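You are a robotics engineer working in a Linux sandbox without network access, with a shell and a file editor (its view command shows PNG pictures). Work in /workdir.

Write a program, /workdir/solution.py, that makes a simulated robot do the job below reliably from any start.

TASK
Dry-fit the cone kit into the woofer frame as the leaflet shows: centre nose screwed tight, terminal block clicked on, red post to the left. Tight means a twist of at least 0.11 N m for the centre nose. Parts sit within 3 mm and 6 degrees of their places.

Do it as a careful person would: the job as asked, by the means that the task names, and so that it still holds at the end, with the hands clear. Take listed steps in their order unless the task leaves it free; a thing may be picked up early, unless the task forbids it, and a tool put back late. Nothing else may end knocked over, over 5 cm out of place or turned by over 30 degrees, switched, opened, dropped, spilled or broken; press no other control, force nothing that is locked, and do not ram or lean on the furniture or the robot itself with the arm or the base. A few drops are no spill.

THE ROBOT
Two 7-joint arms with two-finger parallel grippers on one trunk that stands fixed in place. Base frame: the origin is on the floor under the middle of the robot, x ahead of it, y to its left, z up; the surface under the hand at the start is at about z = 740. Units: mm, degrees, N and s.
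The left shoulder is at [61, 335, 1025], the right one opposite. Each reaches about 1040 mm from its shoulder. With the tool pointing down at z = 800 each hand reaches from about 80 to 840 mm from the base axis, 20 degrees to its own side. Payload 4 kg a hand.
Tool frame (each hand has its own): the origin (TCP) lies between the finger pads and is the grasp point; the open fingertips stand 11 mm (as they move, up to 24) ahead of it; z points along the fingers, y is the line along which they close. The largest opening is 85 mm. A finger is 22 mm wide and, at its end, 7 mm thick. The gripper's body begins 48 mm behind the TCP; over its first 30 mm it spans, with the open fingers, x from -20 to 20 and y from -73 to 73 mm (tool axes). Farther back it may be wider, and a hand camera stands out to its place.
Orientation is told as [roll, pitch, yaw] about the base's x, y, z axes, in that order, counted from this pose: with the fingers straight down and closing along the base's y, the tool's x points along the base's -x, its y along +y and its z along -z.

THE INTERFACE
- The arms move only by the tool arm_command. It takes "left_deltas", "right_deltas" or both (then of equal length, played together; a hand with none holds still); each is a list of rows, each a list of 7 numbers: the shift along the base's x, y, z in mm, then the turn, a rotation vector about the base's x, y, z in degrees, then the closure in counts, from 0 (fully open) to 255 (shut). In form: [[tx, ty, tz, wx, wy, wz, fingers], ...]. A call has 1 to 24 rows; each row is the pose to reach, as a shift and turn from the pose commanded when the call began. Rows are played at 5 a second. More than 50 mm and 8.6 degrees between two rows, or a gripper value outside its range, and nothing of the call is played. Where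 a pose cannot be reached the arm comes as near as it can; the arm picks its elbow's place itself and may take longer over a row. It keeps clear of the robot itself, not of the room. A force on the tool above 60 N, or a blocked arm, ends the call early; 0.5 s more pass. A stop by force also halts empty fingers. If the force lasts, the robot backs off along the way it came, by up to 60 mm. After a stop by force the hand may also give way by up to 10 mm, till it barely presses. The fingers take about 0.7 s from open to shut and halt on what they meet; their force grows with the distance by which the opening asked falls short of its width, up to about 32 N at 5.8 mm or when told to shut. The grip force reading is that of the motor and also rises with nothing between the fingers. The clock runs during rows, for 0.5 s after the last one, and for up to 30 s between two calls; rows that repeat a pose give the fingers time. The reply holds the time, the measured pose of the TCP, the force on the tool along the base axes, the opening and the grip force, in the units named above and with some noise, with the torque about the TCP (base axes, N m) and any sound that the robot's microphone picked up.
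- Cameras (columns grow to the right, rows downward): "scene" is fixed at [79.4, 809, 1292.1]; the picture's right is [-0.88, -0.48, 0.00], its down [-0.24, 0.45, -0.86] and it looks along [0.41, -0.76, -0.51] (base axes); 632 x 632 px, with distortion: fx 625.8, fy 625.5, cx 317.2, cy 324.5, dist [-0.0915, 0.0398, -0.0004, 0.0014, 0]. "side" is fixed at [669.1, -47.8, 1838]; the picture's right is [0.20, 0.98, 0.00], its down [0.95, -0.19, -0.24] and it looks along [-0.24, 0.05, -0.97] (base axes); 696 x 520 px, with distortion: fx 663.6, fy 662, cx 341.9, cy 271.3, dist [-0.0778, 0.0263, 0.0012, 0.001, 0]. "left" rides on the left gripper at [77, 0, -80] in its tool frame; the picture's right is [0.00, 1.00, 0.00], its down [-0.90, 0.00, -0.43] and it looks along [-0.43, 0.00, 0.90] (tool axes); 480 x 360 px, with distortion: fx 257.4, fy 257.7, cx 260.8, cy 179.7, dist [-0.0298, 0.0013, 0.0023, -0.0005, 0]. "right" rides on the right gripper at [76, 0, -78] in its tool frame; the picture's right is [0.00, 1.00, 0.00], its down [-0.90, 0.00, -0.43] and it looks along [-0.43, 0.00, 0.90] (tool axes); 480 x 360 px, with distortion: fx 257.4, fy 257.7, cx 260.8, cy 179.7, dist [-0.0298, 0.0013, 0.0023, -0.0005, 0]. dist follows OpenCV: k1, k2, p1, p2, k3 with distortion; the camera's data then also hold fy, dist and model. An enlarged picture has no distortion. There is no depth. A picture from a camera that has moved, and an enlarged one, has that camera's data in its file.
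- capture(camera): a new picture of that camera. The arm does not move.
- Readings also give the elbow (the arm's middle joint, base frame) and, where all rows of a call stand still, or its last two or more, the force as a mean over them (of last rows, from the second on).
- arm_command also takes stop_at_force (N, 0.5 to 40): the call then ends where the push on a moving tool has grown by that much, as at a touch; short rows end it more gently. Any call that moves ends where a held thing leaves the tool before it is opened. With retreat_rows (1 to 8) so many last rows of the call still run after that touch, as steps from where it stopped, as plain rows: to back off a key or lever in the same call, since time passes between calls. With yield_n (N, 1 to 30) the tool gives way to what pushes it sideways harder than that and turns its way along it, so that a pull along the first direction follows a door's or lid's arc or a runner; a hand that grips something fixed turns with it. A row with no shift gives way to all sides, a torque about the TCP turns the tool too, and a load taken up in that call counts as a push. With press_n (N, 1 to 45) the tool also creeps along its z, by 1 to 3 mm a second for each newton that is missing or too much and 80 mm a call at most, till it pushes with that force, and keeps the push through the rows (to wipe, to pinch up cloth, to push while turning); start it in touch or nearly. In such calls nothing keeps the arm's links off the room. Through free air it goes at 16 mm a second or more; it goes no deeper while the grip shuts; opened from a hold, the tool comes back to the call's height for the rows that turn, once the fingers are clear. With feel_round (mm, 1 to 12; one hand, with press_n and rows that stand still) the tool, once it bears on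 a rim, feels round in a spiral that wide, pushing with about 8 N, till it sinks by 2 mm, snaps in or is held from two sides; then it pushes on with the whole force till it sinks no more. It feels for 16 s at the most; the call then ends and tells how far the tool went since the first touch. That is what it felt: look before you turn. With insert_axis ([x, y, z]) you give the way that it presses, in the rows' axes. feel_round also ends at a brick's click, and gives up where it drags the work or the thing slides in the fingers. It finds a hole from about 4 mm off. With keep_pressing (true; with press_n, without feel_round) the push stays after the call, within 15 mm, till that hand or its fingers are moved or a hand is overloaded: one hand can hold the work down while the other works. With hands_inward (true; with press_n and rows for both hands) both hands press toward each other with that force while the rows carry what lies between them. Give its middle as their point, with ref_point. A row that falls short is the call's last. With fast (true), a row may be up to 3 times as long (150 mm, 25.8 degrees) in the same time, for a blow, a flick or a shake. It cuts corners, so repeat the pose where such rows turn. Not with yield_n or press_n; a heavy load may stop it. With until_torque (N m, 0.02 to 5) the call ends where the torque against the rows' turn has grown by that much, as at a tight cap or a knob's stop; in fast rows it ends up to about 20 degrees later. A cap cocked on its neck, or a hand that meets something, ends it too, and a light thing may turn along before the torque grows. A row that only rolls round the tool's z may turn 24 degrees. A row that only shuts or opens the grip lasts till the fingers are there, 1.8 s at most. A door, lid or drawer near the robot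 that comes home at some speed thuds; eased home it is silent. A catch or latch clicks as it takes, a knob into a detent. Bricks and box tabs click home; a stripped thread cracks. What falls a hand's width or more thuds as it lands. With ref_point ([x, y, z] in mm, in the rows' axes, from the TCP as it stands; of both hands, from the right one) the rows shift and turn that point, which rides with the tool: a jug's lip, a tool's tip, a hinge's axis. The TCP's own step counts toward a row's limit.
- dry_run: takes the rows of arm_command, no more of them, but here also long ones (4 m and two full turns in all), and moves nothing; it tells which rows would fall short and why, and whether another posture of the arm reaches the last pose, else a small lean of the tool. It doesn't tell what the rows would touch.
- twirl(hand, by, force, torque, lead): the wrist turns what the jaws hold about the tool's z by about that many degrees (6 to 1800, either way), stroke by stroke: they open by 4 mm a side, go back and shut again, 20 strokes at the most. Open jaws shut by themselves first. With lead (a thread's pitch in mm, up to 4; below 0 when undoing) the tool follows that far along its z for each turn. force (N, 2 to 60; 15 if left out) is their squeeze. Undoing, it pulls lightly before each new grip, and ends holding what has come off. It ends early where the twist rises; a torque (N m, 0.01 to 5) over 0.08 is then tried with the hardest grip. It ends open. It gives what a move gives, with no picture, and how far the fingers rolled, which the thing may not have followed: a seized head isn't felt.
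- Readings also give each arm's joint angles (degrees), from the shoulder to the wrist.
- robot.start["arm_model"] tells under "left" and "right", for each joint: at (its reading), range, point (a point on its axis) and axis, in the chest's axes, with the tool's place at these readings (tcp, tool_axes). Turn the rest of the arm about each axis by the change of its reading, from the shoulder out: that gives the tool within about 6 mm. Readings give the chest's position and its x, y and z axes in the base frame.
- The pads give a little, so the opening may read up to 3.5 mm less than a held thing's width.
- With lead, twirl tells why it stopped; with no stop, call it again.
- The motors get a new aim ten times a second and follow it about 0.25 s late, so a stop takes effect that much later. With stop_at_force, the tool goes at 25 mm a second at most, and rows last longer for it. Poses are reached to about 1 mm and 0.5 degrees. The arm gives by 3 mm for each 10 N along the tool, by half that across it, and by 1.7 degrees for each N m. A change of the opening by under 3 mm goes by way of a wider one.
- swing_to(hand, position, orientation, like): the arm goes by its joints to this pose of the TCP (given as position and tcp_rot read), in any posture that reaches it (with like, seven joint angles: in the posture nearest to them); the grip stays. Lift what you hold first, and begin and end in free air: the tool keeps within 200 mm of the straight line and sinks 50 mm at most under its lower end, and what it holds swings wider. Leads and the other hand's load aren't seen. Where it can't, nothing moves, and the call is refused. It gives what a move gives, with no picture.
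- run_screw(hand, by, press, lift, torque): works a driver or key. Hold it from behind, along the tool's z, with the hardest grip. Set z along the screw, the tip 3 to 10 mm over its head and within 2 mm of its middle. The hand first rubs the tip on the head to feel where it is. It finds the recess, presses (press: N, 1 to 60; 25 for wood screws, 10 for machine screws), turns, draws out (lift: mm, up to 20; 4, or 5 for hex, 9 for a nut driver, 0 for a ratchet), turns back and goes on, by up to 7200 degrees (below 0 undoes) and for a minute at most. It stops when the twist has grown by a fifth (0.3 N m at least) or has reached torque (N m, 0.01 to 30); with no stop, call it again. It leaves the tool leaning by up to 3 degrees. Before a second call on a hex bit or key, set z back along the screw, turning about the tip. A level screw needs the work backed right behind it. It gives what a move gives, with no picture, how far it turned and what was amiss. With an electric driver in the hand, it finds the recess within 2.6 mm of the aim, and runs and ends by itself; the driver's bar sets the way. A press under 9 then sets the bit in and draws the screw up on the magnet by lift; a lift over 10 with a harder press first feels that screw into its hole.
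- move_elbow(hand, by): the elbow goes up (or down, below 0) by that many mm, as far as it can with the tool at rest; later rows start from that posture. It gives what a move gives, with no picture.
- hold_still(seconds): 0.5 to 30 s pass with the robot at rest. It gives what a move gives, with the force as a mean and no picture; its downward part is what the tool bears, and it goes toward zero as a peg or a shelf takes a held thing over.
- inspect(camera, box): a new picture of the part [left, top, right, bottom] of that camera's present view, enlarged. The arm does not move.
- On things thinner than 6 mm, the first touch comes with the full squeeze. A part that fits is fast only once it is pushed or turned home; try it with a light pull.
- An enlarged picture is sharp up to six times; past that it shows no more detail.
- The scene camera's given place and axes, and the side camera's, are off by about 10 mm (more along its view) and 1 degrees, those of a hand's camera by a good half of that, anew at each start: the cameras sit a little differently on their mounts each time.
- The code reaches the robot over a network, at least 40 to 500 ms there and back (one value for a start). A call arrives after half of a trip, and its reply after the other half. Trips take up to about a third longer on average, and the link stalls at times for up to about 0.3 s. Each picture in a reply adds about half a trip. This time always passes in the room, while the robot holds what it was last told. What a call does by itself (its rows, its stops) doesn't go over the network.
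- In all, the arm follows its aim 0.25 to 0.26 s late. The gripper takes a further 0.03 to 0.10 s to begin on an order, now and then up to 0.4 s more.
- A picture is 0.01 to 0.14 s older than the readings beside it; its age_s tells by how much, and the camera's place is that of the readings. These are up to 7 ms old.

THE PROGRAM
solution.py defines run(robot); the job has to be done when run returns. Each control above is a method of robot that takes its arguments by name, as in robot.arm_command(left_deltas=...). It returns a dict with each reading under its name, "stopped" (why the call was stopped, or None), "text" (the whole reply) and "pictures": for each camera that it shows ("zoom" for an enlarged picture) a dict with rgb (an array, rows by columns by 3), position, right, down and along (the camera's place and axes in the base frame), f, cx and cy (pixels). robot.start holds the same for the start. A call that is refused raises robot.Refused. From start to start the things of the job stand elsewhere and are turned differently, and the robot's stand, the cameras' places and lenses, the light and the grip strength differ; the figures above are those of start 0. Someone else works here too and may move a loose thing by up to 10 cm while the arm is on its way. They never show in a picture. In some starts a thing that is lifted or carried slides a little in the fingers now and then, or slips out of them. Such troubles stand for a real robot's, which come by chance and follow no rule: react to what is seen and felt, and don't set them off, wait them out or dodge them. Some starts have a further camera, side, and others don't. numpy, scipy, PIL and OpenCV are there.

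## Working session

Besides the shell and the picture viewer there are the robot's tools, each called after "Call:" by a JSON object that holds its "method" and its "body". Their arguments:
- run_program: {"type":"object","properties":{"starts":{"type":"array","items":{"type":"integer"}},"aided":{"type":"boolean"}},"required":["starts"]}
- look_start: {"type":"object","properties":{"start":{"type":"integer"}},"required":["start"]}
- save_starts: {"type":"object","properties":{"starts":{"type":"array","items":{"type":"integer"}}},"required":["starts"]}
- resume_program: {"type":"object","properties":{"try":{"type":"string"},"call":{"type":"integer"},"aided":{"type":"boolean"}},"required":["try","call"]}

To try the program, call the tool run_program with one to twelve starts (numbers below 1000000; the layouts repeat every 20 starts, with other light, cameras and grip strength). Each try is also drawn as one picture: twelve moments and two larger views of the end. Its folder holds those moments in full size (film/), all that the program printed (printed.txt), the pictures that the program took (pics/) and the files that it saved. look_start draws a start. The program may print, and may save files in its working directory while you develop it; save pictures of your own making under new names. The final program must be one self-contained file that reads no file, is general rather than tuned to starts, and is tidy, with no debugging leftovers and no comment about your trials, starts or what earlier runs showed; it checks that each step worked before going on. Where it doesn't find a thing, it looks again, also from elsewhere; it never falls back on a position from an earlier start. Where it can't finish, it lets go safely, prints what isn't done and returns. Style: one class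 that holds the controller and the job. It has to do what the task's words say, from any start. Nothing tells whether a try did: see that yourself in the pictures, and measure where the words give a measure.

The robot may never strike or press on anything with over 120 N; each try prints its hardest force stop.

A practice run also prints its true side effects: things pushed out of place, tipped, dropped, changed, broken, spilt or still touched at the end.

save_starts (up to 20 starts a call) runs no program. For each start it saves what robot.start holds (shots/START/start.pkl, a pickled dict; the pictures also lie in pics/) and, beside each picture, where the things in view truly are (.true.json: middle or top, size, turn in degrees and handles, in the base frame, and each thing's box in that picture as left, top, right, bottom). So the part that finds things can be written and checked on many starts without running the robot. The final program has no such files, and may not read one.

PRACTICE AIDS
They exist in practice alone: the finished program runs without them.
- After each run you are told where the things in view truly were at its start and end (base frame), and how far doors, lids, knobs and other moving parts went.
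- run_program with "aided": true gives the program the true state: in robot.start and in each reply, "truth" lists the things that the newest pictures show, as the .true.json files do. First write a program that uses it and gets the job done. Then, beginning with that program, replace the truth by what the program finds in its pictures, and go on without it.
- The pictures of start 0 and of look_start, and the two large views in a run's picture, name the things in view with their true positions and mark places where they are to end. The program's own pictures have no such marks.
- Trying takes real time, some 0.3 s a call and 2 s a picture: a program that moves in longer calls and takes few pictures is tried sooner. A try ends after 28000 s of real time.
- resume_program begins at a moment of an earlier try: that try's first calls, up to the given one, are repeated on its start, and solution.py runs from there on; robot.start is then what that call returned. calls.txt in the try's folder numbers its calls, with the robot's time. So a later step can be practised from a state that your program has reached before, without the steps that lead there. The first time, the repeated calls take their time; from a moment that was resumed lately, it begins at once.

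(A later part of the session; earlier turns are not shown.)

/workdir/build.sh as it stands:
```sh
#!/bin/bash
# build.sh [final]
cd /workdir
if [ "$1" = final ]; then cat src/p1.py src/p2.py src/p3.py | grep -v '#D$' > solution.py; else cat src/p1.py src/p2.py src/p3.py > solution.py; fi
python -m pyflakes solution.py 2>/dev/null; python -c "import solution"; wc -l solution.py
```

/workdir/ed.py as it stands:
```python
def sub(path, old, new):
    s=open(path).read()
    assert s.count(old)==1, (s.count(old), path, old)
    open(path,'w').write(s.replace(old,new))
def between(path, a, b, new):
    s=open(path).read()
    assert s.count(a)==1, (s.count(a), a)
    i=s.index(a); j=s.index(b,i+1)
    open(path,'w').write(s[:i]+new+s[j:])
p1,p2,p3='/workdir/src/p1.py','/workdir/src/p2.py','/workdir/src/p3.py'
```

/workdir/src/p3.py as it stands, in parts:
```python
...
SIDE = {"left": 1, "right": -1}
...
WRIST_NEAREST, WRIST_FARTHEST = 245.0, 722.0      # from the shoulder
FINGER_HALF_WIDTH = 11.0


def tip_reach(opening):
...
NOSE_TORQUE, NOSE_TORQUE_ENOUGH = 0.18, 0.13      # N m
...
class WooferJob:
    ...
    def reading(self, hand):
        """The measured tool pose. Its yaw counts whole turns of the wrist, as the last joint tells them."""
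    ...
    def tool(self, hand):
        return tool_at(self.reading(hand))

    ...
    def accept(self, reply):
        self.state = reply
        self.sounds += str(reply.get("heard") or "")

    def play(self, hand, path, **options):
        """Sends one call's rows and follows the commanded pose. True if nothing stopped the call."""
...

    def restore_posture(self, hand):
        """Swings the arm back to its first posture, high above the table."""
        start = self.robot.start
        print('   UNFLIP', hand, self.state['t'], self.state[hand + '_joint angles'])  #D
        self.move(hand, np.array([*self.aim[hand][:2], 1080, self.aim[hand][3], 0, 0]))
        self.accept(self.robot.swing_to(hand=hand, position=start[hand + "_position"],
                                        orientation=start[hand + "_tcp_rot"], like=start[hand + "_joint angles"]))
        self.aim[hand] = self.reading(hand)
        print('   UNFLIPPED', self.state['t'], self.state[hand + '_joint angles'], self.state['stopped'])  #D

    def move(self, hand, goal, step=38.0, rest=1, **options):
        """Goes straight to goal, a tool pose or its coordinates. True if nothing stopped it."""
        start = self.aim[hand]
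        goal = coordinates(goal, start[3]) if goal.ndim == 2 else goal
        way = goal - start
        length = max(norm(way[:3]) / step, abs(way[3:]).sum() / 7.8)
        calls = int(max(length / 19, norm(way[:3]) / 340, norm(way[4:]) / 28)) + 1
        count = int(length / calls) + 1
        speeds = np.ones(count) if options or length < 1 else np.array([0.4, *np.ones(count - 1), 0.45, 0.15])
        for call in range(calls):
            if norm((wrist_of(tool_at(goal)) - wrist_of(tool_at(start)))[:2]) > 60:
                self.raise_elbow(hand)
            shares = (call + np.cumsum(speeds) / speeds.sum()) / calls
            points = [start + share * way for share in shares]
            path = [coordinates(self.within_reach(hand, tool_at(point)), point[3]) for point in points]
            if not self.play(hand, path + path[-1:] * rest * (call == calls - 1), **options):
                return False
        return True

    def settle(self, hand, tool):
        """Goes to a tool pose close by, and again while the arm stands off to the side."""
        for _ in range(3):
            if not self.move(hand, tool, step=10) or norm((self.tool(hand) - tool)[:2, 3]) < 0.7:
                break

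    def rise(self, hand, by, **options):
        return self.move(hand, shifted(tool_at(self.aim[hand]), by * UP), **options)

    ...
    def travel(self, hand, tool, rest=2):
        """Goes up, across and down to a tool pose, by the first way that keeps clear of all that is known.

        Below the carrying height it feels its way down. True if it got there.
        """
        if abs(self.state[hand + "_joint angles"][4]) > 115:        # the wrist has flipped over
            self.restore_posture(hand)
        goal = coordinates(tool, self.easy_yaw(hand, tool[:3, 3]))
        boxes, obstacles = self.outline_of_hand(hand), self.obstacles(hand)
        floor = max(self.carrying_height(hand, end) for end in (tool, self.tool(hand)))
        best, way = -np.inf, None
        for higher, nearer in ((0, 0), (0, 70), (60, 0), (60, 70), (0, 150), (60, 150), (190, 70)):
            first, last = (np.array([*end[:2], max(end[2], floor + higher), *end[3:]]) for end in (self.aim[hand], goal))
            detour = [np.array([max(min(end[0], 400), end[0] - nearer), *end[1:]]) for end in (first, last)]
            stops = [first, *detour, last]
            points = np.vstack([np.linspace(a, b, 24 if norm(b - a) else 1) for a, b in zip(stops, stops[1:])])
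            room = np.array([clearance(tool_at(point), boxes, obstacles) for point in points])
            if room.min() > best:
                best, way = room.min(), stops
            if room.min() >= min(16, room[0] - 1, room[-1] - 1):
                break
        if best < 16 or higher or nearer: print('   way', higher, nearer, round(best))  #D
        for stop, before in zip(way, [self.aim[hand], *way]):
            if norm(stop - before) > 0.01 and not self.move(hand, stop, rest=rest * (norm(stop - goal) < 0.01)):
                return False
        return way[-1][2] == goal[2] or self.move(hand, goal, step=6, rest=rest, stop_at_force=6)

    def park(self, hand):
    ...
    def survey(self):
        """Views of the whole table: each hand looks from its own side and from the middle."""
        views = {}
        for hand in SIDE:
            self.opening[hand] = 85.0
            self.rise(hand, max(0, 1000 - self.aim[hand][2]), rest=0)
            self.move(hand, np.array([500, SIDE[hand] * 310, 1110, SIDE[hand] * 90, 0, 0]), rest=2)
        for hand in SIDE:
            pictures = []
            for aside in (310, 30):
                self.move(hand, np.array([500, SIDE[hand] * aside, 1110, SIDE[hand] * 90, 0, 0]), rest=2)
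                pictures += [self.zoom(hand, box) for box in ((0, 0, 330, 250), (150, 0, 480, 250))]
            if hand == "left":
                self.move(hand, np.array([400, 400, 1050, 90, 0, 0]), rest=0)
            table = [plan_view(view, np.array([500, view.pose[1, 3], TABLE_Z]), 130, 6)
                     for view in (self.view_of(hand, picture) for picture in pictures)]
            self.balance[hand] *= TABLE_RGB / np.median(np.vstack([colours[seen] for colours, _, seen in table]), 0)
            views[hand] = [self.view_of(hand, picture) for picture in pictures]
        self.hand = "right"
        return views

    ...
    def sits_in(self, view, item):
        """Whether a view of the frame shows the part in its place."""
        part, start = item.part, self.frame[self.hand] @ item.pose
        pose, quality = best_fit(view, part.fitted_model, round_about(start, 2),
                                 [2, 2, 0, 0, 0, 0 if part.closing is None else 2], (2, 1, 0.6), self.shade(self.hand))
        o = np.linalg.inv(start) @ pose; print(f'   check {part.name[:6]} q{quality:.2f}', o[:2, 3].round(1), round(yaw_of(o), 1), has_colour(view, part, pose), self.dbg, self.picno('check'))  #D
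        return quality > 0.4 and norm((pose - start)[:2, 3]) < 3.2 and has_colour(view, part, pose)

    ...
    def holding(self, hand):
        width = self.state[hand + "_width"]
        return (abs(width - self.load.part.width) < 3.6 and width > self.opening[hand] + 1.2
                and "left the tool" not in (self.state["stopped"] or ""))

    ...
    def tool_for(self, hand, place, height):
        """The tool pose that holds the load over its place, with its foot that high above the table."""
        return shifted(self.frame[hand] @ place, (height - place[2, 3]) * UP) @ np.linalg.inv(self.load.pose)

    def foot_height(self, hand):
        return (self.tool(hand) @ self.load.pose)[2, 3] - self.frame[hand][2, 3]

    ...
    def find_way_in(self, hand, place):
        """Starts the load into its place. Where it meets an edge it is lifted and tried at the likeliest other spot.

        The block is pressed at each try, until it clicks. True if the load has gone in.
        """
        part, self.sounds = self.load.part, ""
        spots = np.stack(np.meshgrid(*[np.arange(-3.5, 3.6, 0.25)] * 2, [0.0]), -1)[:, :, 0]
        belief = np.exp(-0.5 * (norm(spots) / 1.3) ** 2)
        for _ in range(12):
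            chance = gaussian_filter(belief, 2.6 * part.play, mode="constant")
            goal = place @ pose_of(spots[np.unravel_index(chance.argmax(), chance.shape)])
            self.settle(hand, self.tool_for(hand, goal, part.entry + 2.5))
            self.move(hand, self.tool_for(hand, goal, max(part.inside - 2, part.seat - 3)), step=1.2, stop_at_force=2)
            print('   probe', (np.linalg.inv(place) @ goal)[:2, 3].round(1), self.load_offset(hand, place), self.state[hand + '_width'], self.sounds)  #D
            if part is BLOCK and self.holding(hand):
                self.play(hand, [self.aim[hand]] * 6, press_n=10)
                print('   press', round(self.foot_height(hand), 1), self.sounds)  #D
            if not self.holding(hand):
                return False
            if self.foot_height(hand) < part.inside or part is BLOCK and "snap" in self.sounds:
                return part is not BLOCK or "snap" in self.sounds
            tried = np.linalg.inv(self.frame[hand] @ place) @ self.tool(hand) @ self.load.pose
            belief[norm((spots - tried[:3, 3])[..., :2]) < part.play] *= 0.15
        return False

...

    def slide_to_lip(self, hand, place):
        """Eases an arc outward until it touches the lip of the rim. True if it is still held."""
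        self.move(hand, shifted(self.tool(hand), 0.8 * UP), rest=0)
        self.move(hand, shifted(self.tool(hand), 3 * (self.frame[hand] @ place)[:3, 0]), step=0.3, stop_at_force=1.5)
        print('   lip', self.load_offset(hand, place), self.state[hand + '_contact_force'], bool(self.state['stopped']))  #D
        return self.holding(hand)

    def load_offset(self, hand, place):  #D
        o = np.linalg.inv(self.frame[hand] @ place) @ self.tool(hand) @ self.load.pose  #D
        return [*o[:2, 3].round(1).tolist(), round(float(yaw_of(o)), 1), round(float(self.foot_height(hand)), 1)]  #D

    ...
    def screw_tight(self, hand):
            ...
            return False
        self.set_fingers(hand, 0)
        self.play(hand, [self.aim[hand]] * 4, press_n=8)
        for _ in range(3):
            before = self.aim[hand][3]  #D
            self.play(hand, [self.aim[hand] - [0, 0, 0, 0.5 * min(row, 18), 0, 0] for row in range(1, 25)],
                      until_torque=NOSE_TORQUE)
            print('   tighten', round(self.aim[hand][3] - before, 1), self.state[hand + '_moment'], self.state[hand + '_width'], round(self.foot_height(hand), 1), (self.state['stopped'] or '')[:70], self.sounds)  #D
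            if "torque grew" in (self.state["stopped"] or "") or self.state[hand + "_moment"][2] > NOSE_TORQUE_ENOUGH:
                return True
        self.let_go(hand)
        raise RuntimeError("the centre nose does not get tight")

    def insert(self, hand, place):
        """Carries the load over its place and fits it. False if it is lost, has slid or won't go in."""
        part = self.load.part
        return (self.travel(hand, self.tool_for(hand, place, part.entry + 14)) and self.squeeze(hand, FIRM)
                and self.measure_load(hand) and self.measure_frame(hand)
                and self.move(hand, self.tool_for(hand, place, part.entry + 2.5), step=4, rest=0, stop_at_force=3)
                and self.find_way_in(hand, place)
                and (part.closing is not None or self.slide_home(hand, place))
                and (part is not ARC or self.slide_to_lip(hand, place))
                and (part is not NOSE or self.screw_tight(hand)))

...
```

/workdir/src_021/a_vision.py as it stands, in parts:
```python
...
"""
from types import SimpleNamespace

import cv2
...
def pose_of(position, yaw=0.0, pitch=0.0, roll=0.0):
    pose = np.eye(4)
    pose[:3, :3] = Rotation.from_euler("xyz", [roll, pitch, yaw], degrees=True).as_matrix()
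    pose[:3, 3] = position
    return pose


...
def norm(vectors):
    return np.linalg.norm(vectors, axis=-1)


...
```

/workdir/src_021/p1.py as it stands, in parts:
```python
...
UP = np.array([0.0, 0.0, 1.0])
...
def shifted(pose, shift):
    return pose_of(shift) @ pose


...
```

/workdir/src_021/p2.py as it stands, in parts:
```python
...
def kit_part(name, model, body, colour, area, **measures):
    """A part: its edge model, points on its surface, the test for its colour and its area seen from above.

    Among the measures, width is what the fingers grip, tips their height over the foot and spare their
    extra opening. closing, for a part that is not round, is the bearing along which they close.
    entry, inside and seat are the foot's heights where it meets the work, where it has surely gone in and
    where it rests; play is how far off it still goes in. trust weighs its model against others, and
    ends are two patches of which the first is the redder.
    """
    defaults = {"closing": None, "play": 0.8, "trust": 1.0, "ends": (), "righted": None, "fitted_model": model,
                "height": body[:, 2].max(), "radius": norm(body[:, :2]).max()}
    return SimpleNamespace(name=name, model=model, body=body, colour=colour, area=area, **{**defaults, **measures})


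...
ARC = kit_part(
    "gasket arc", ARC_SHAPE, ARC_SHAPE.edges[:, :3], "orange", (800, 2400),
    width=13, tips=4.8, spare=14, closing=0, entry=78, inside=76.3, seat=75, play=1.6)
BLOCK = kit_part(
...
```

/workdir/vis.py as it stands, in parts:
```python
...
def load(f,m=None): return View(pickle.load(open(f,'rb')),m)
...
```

Call:
{"method": "resume_program", "body": {"try": "022_start41", "call": 1}}

```text
start 41: the program ran to its end; ended at 48 s after 41 calls; force stops 0; side effects: none; picture: runs/025_start41/film.png
truly, at the start (base frame, mm): voice coil middle [317.0, 32.0, 769.0], turned -172.0 degrees; spider ring middle [316.0, 366.0, 746.0], turned -149.0 degrees; woofer cone middle [546.0, 275.0, 755.0], turned -111.0 degrees; treble cone middle [577.0, -84.0, 750.0], turned -76.0 degrees; gasket arc middle [436.0, -374.0, 745.0], turned 78.0 degrees; gasket arc middle [365.0, -259.0, 745.0], turned -159.0 degrees; gasket arc middle [544.0, -337.0, 745.0], turned -86.0 degrees; gasket arc middle [484.0, -95.0, 745.0], turned -129.0 degrees; centre nose middle [684.0, -200.0, 760.0], turned -164.0 degrees; terminal block middle [712.0, -281.0, 750.0], turned -27.0 degrees; woofer frame middle [466.0, 60.0, 782.0], turned -90.0 degrees; leaflet middle [761.0, 116.0, 873.0], turned -92.0 degrees
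truly, at the end (base frame, mm): voice coil middle [317.0, 32.0, 769.0], turned -172.0 degrees; spider ring middle [316.0, 366.0, 746.0], turned -149.0 degrees; woofer cone middle [546.0, 275.0, 755.0], turned -111.0 degrees; treble cone middle [577.0, -84.0, 750.0], turned -76.0 degrees; gasket arc middle [436.0, -374.0, 745.0], turned 78.0 degrees; gasket arc middle [365.0, -259.0, 745.0], turned -159.0 degrees; gasket arc middle [544.0, -337.0, 745.0], turned -86.0 degrees; gasket arc middle [484.0, -95.0, 745.0], turned -129.0 degrees; centre nose middle [684.0, -200.0, 760.0], turned -164.0 degrees; terminal block middle [712.0, -281.0, 750.0], turned -27.0 degrees; woofer frame middle [466.0, 60.0, 782.0], turned -90.0 degrees; leaflet middle [761.0, 116.0, 873.0], turned -92.0 degrees
[0.2 0.5]   err [-0.4 -0.6  1.4]
[ 0.2 -0.8]   err [-0.7  0.2  1.3]
[0.5 0.3]   err [-0.8 -0.9  1.1]
[0. 0.]   err [-0.8 -0.8  1.1]
[-0.3  0.3] S err [-1.  -0.5  1.1]
[0.2 0.2] S err [-0.1 -0.   1.1]
[0.  0.3] S err [-0.2 -0.4  1.2]
[0. 0.] S err [-0.2 -0.4  1.1]
[-0.4 -0.1]   err [-1.   0.2  2.3]
[-0.3  0.4]   err [-0.7 -0.2  2.2]
[ 0.  -0.2]   err [-0.9 -0.   0.9]
[0. 0.]   err [-0.9 -0.   1. ]
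[-0.5 -0.2] S err [-0.4  0.1  1. ]
[ 0.  -0.2] S err [-0.1 -0.7  1.2]
[0.8 0.6] S err [ 0.2 -1.   1.2]
[0. 0.] S err [ 0.2 -1.   1.2]
[-1.6 -1.1]   err [-0.1 -0.5  1.3]
[-0.1 -0.3]   err [-1.1 -0.5  1.1]
[0.1 0.1]   err [-0.3 -0.4  1.3]
[0. 0.]   err [-0.3 -0.4  1.4]
[ 4.2 -2.2] S err [-0.3 -0.6  1.1]
[-0.8  4.1] S err [-0.3 -0.3  1.7]
[1.3 1.3] S err [ 0.2 -0.9  2.2]
[0. 0.] S err [-0.  -0.9  2.3]
[-1.  -3.3]   err [-0.2 -0.7  1.5]
[0.3 0.2]   err [-0.5 -0.9  1.4]
[-2.5 -1.4]   err [ 0.1 -0.3  1.6]
[0. 0.]   err [ 0.1 -0.2  1.5]
[-0.1 -1.9] S err [ 0.1 -0.5  1.4]
[-0.2  0.2] S err [ 0.3 -0.6  1.3]
[ 0.1 -1. ] S err [0.2 0.3 1.3]
[0. 0.] S err [0.2 0.4 1.3]
[1.2 1.8]   err [-0.8 -0.2  1.4]
[ 0.6 -1.6]   err [ 0.5 -0.6  1.5]
[ 1.5 -1. ]   err [-0.6 -0.4  1.7]
[0. 0.]   err [-0.6 -0.3  1.7]
[ 1.8 -2.1] S err [0.2 0.2 1.9]
[ 1.8 -0. ] S err [-0.6 -0.4  1.6]
[-2.5 -0.6] S err [-0.5  0.2  1.7]
[0. 0.] S err [-0.5  0.2  1.6]
```

```bash
cd /workdir && python - <<'EOF'
from ed import *
between(p3, '''    def restore_posture(self, hand):''', '''    def move(self, hand, goal''', '''    def is_twisted(self, hand):
        """Whether the shoulder or the wrist is turned over, so that the arm is near the end of its range."""
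        angles = self.state[hand + "_joint angles"]
        return max(abs(angles[0]), abs(angles[4])) > 115

    def restore_posture(self, hand):
        """Swings the arm into its easy posture, high above the table."""
        print('   UNFLIP', hand, self.state['t'], self.state[hand + '_joint angles'])  #D
        self.move(hand, np.array([*self.aim[hand][:2], 1080, self.aim[hand][3], 0, 0]))
        for aside in (250, 100, 400):
            with suppress(self.robot.Refused):
                self.accept(self.robot.swing_to(hand=hand, position=[450, SIDE[hand] * aside, 1080],
                                                orientation=[0, 0, SIDE[hand] * 90], like=EASY_POSTURE))
                break
        self.aim[hand] = self.reading(hand)
        print('   UNFLIPPED', aside, self.state['t'], self.state[hand + '_joint angles'], self.state['stopped'])  #D

''')
sub(p3, '''        if abs(self.state[hand + "_joint angles"][4]) > 115:        # the wrist has flipped over
            self.restore_posture(hand)
''', '''        if self.is_twisted(hand):
            self.restore_posture(hand)
''')
sub(p3, '''        return way[-1][2] == goal[2] or self.move(hand, goal, step=6, rest=rest, stop_at_force=6)
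''', '''        if way[-1][2] > goal[2] and not self.move(hand, goal, step=6, rest=rest, stop_at_force=6):
            return False
        return norm((self.reading(hand) - goal)[:3]) < 15
''')
sub(p3, '''            self.rise(hand, max(0, 1000 - self.aim[hand][2]), rest=0)
''', '''            self.rise(hand, max(0, 1000 - self.aim[hand][2]), rest=0)
            if self.is_twisted(hand):
                self.restore_posture(hand)
''')
sub(p3, '''FINGER_HALF_WIDTH = 11.0
''', '''FINGER_HALF_WIDTH = 11.0
EASY_POSTURE = [5, 15, -10, 80, 3, 85, 80]        # joint angles: elbow up, wrist in the middle of its range
''')
sub(p1, '''from types import SimpleNamespace
''', '''from contextlib import suppress
from types import SimpleNamespace
''')
between(p3, '''    def slide_to_lip(self''', '''    def load_offset(self''', '''    def ease_into_place(self, hand, place):
        """Feels for the lip of the rim with an arc, then sets it to the middle of its place. True if it is held."""
        self.move(hand, shifted(self.tool(hand), 0.8 * UP), rest=0)
        self.move(hand, shifted(self.tool(hand), 3 * (self.frame[hand] @ place)[:3, 0]), step=0.3, stop_at_force=1.5)
        print('   lip', self.load_offset(hand, place), self.state[hand + '_contact_force'], bool(self.state['stopped']), end='')  #D
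        lip = self.load_at(hand, place)[0]
        self.settle(hand, self.tool_for(hand, place @ pose_of([lip - 0.7, 0, 0]), ARC.seat + 1.2))
        print('   eased', self.load_offset(hand, place), self.state[hand + '_contact_force'])  #D
        return self.holding(hand)

''')
sub(p3, "self.slide_to_lip(hand, place)", "self.ease_into_place(hand, place)")
sub(p3, '''            tried = np.linalg.inv(self.frame[hand] @ place) @ self.tool(hand) @ self.load.pose
            belief[norm((spots - tried[:3, 3])[..., :2]) < part.play] *= 0.15
''', '''            belief[norm((spots - self.load_at(hand, place))[..., :2]) < part.play] *= 0.15
''')
sub(p3, '''    def foot_height(self, hand):
''', '''    def load_at(self, hand, place):
        """Where the load's foot is, in the axes of its place."""
        return (np.linalg.inv(self.frame[hand] @ place) @ self.tool(hand) @ self.load.pose)[:3, 3]

    def foot_height(self, hand):
''')
sub(p3, '''or self.state[hand + "_moment"][2] > NOSE_TORQUE_ENOUGH:
                return True
''', '''or self.state[hand + "_moment"][2] > NOSE_TORQUE_ENOUGH:
                self.play(hand, [self.aim[hand] - [0, 0, 0, 1.2, 0, 0]] * 2)        # let go under a forward twist
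                print('   last twist', self.state[hand + '_moment'])  #D
                return True
''')
sub(p3, '''norm((pose - start)[:2, 3]) < 3.2 and''', '''norm((pose - start)[:2, 3]) < part.leeway and''')
sub(p2, '''    where it rests; play is how far off it still goes in. trust weighs its model against others, and
    ends are two patches of which the first is the redder.
    """
    defaults = {"closing": None, "play": 0.8, "trust": 1.0, "ends": (), "righted": None, "fitted_model": model,
                "height": body[:, 2].max(), "radius": norm(body[:, :2]).max()}''', '''    where it rests; play is how far off it still goes in, and leeway how far off it may be seen when fitted.
    trust weighs its model against others, and ends are two patches of which the first is the redder.
    """
    defaults = {"closing": None, "play": 0.8, "leeway": 3.2, "trust": 1.0, "ends": (), "righted": None,
                "fitted_model": model, "height": body[:, 2].max(), "radius": norm(body[:, :2]).max()}''')
sub(p2, "seat=75, play=1.6)", "seat=75, play=1.6, leeway=2.5)")
EOF
./build.sh
```

```text
1486 solution.py
```

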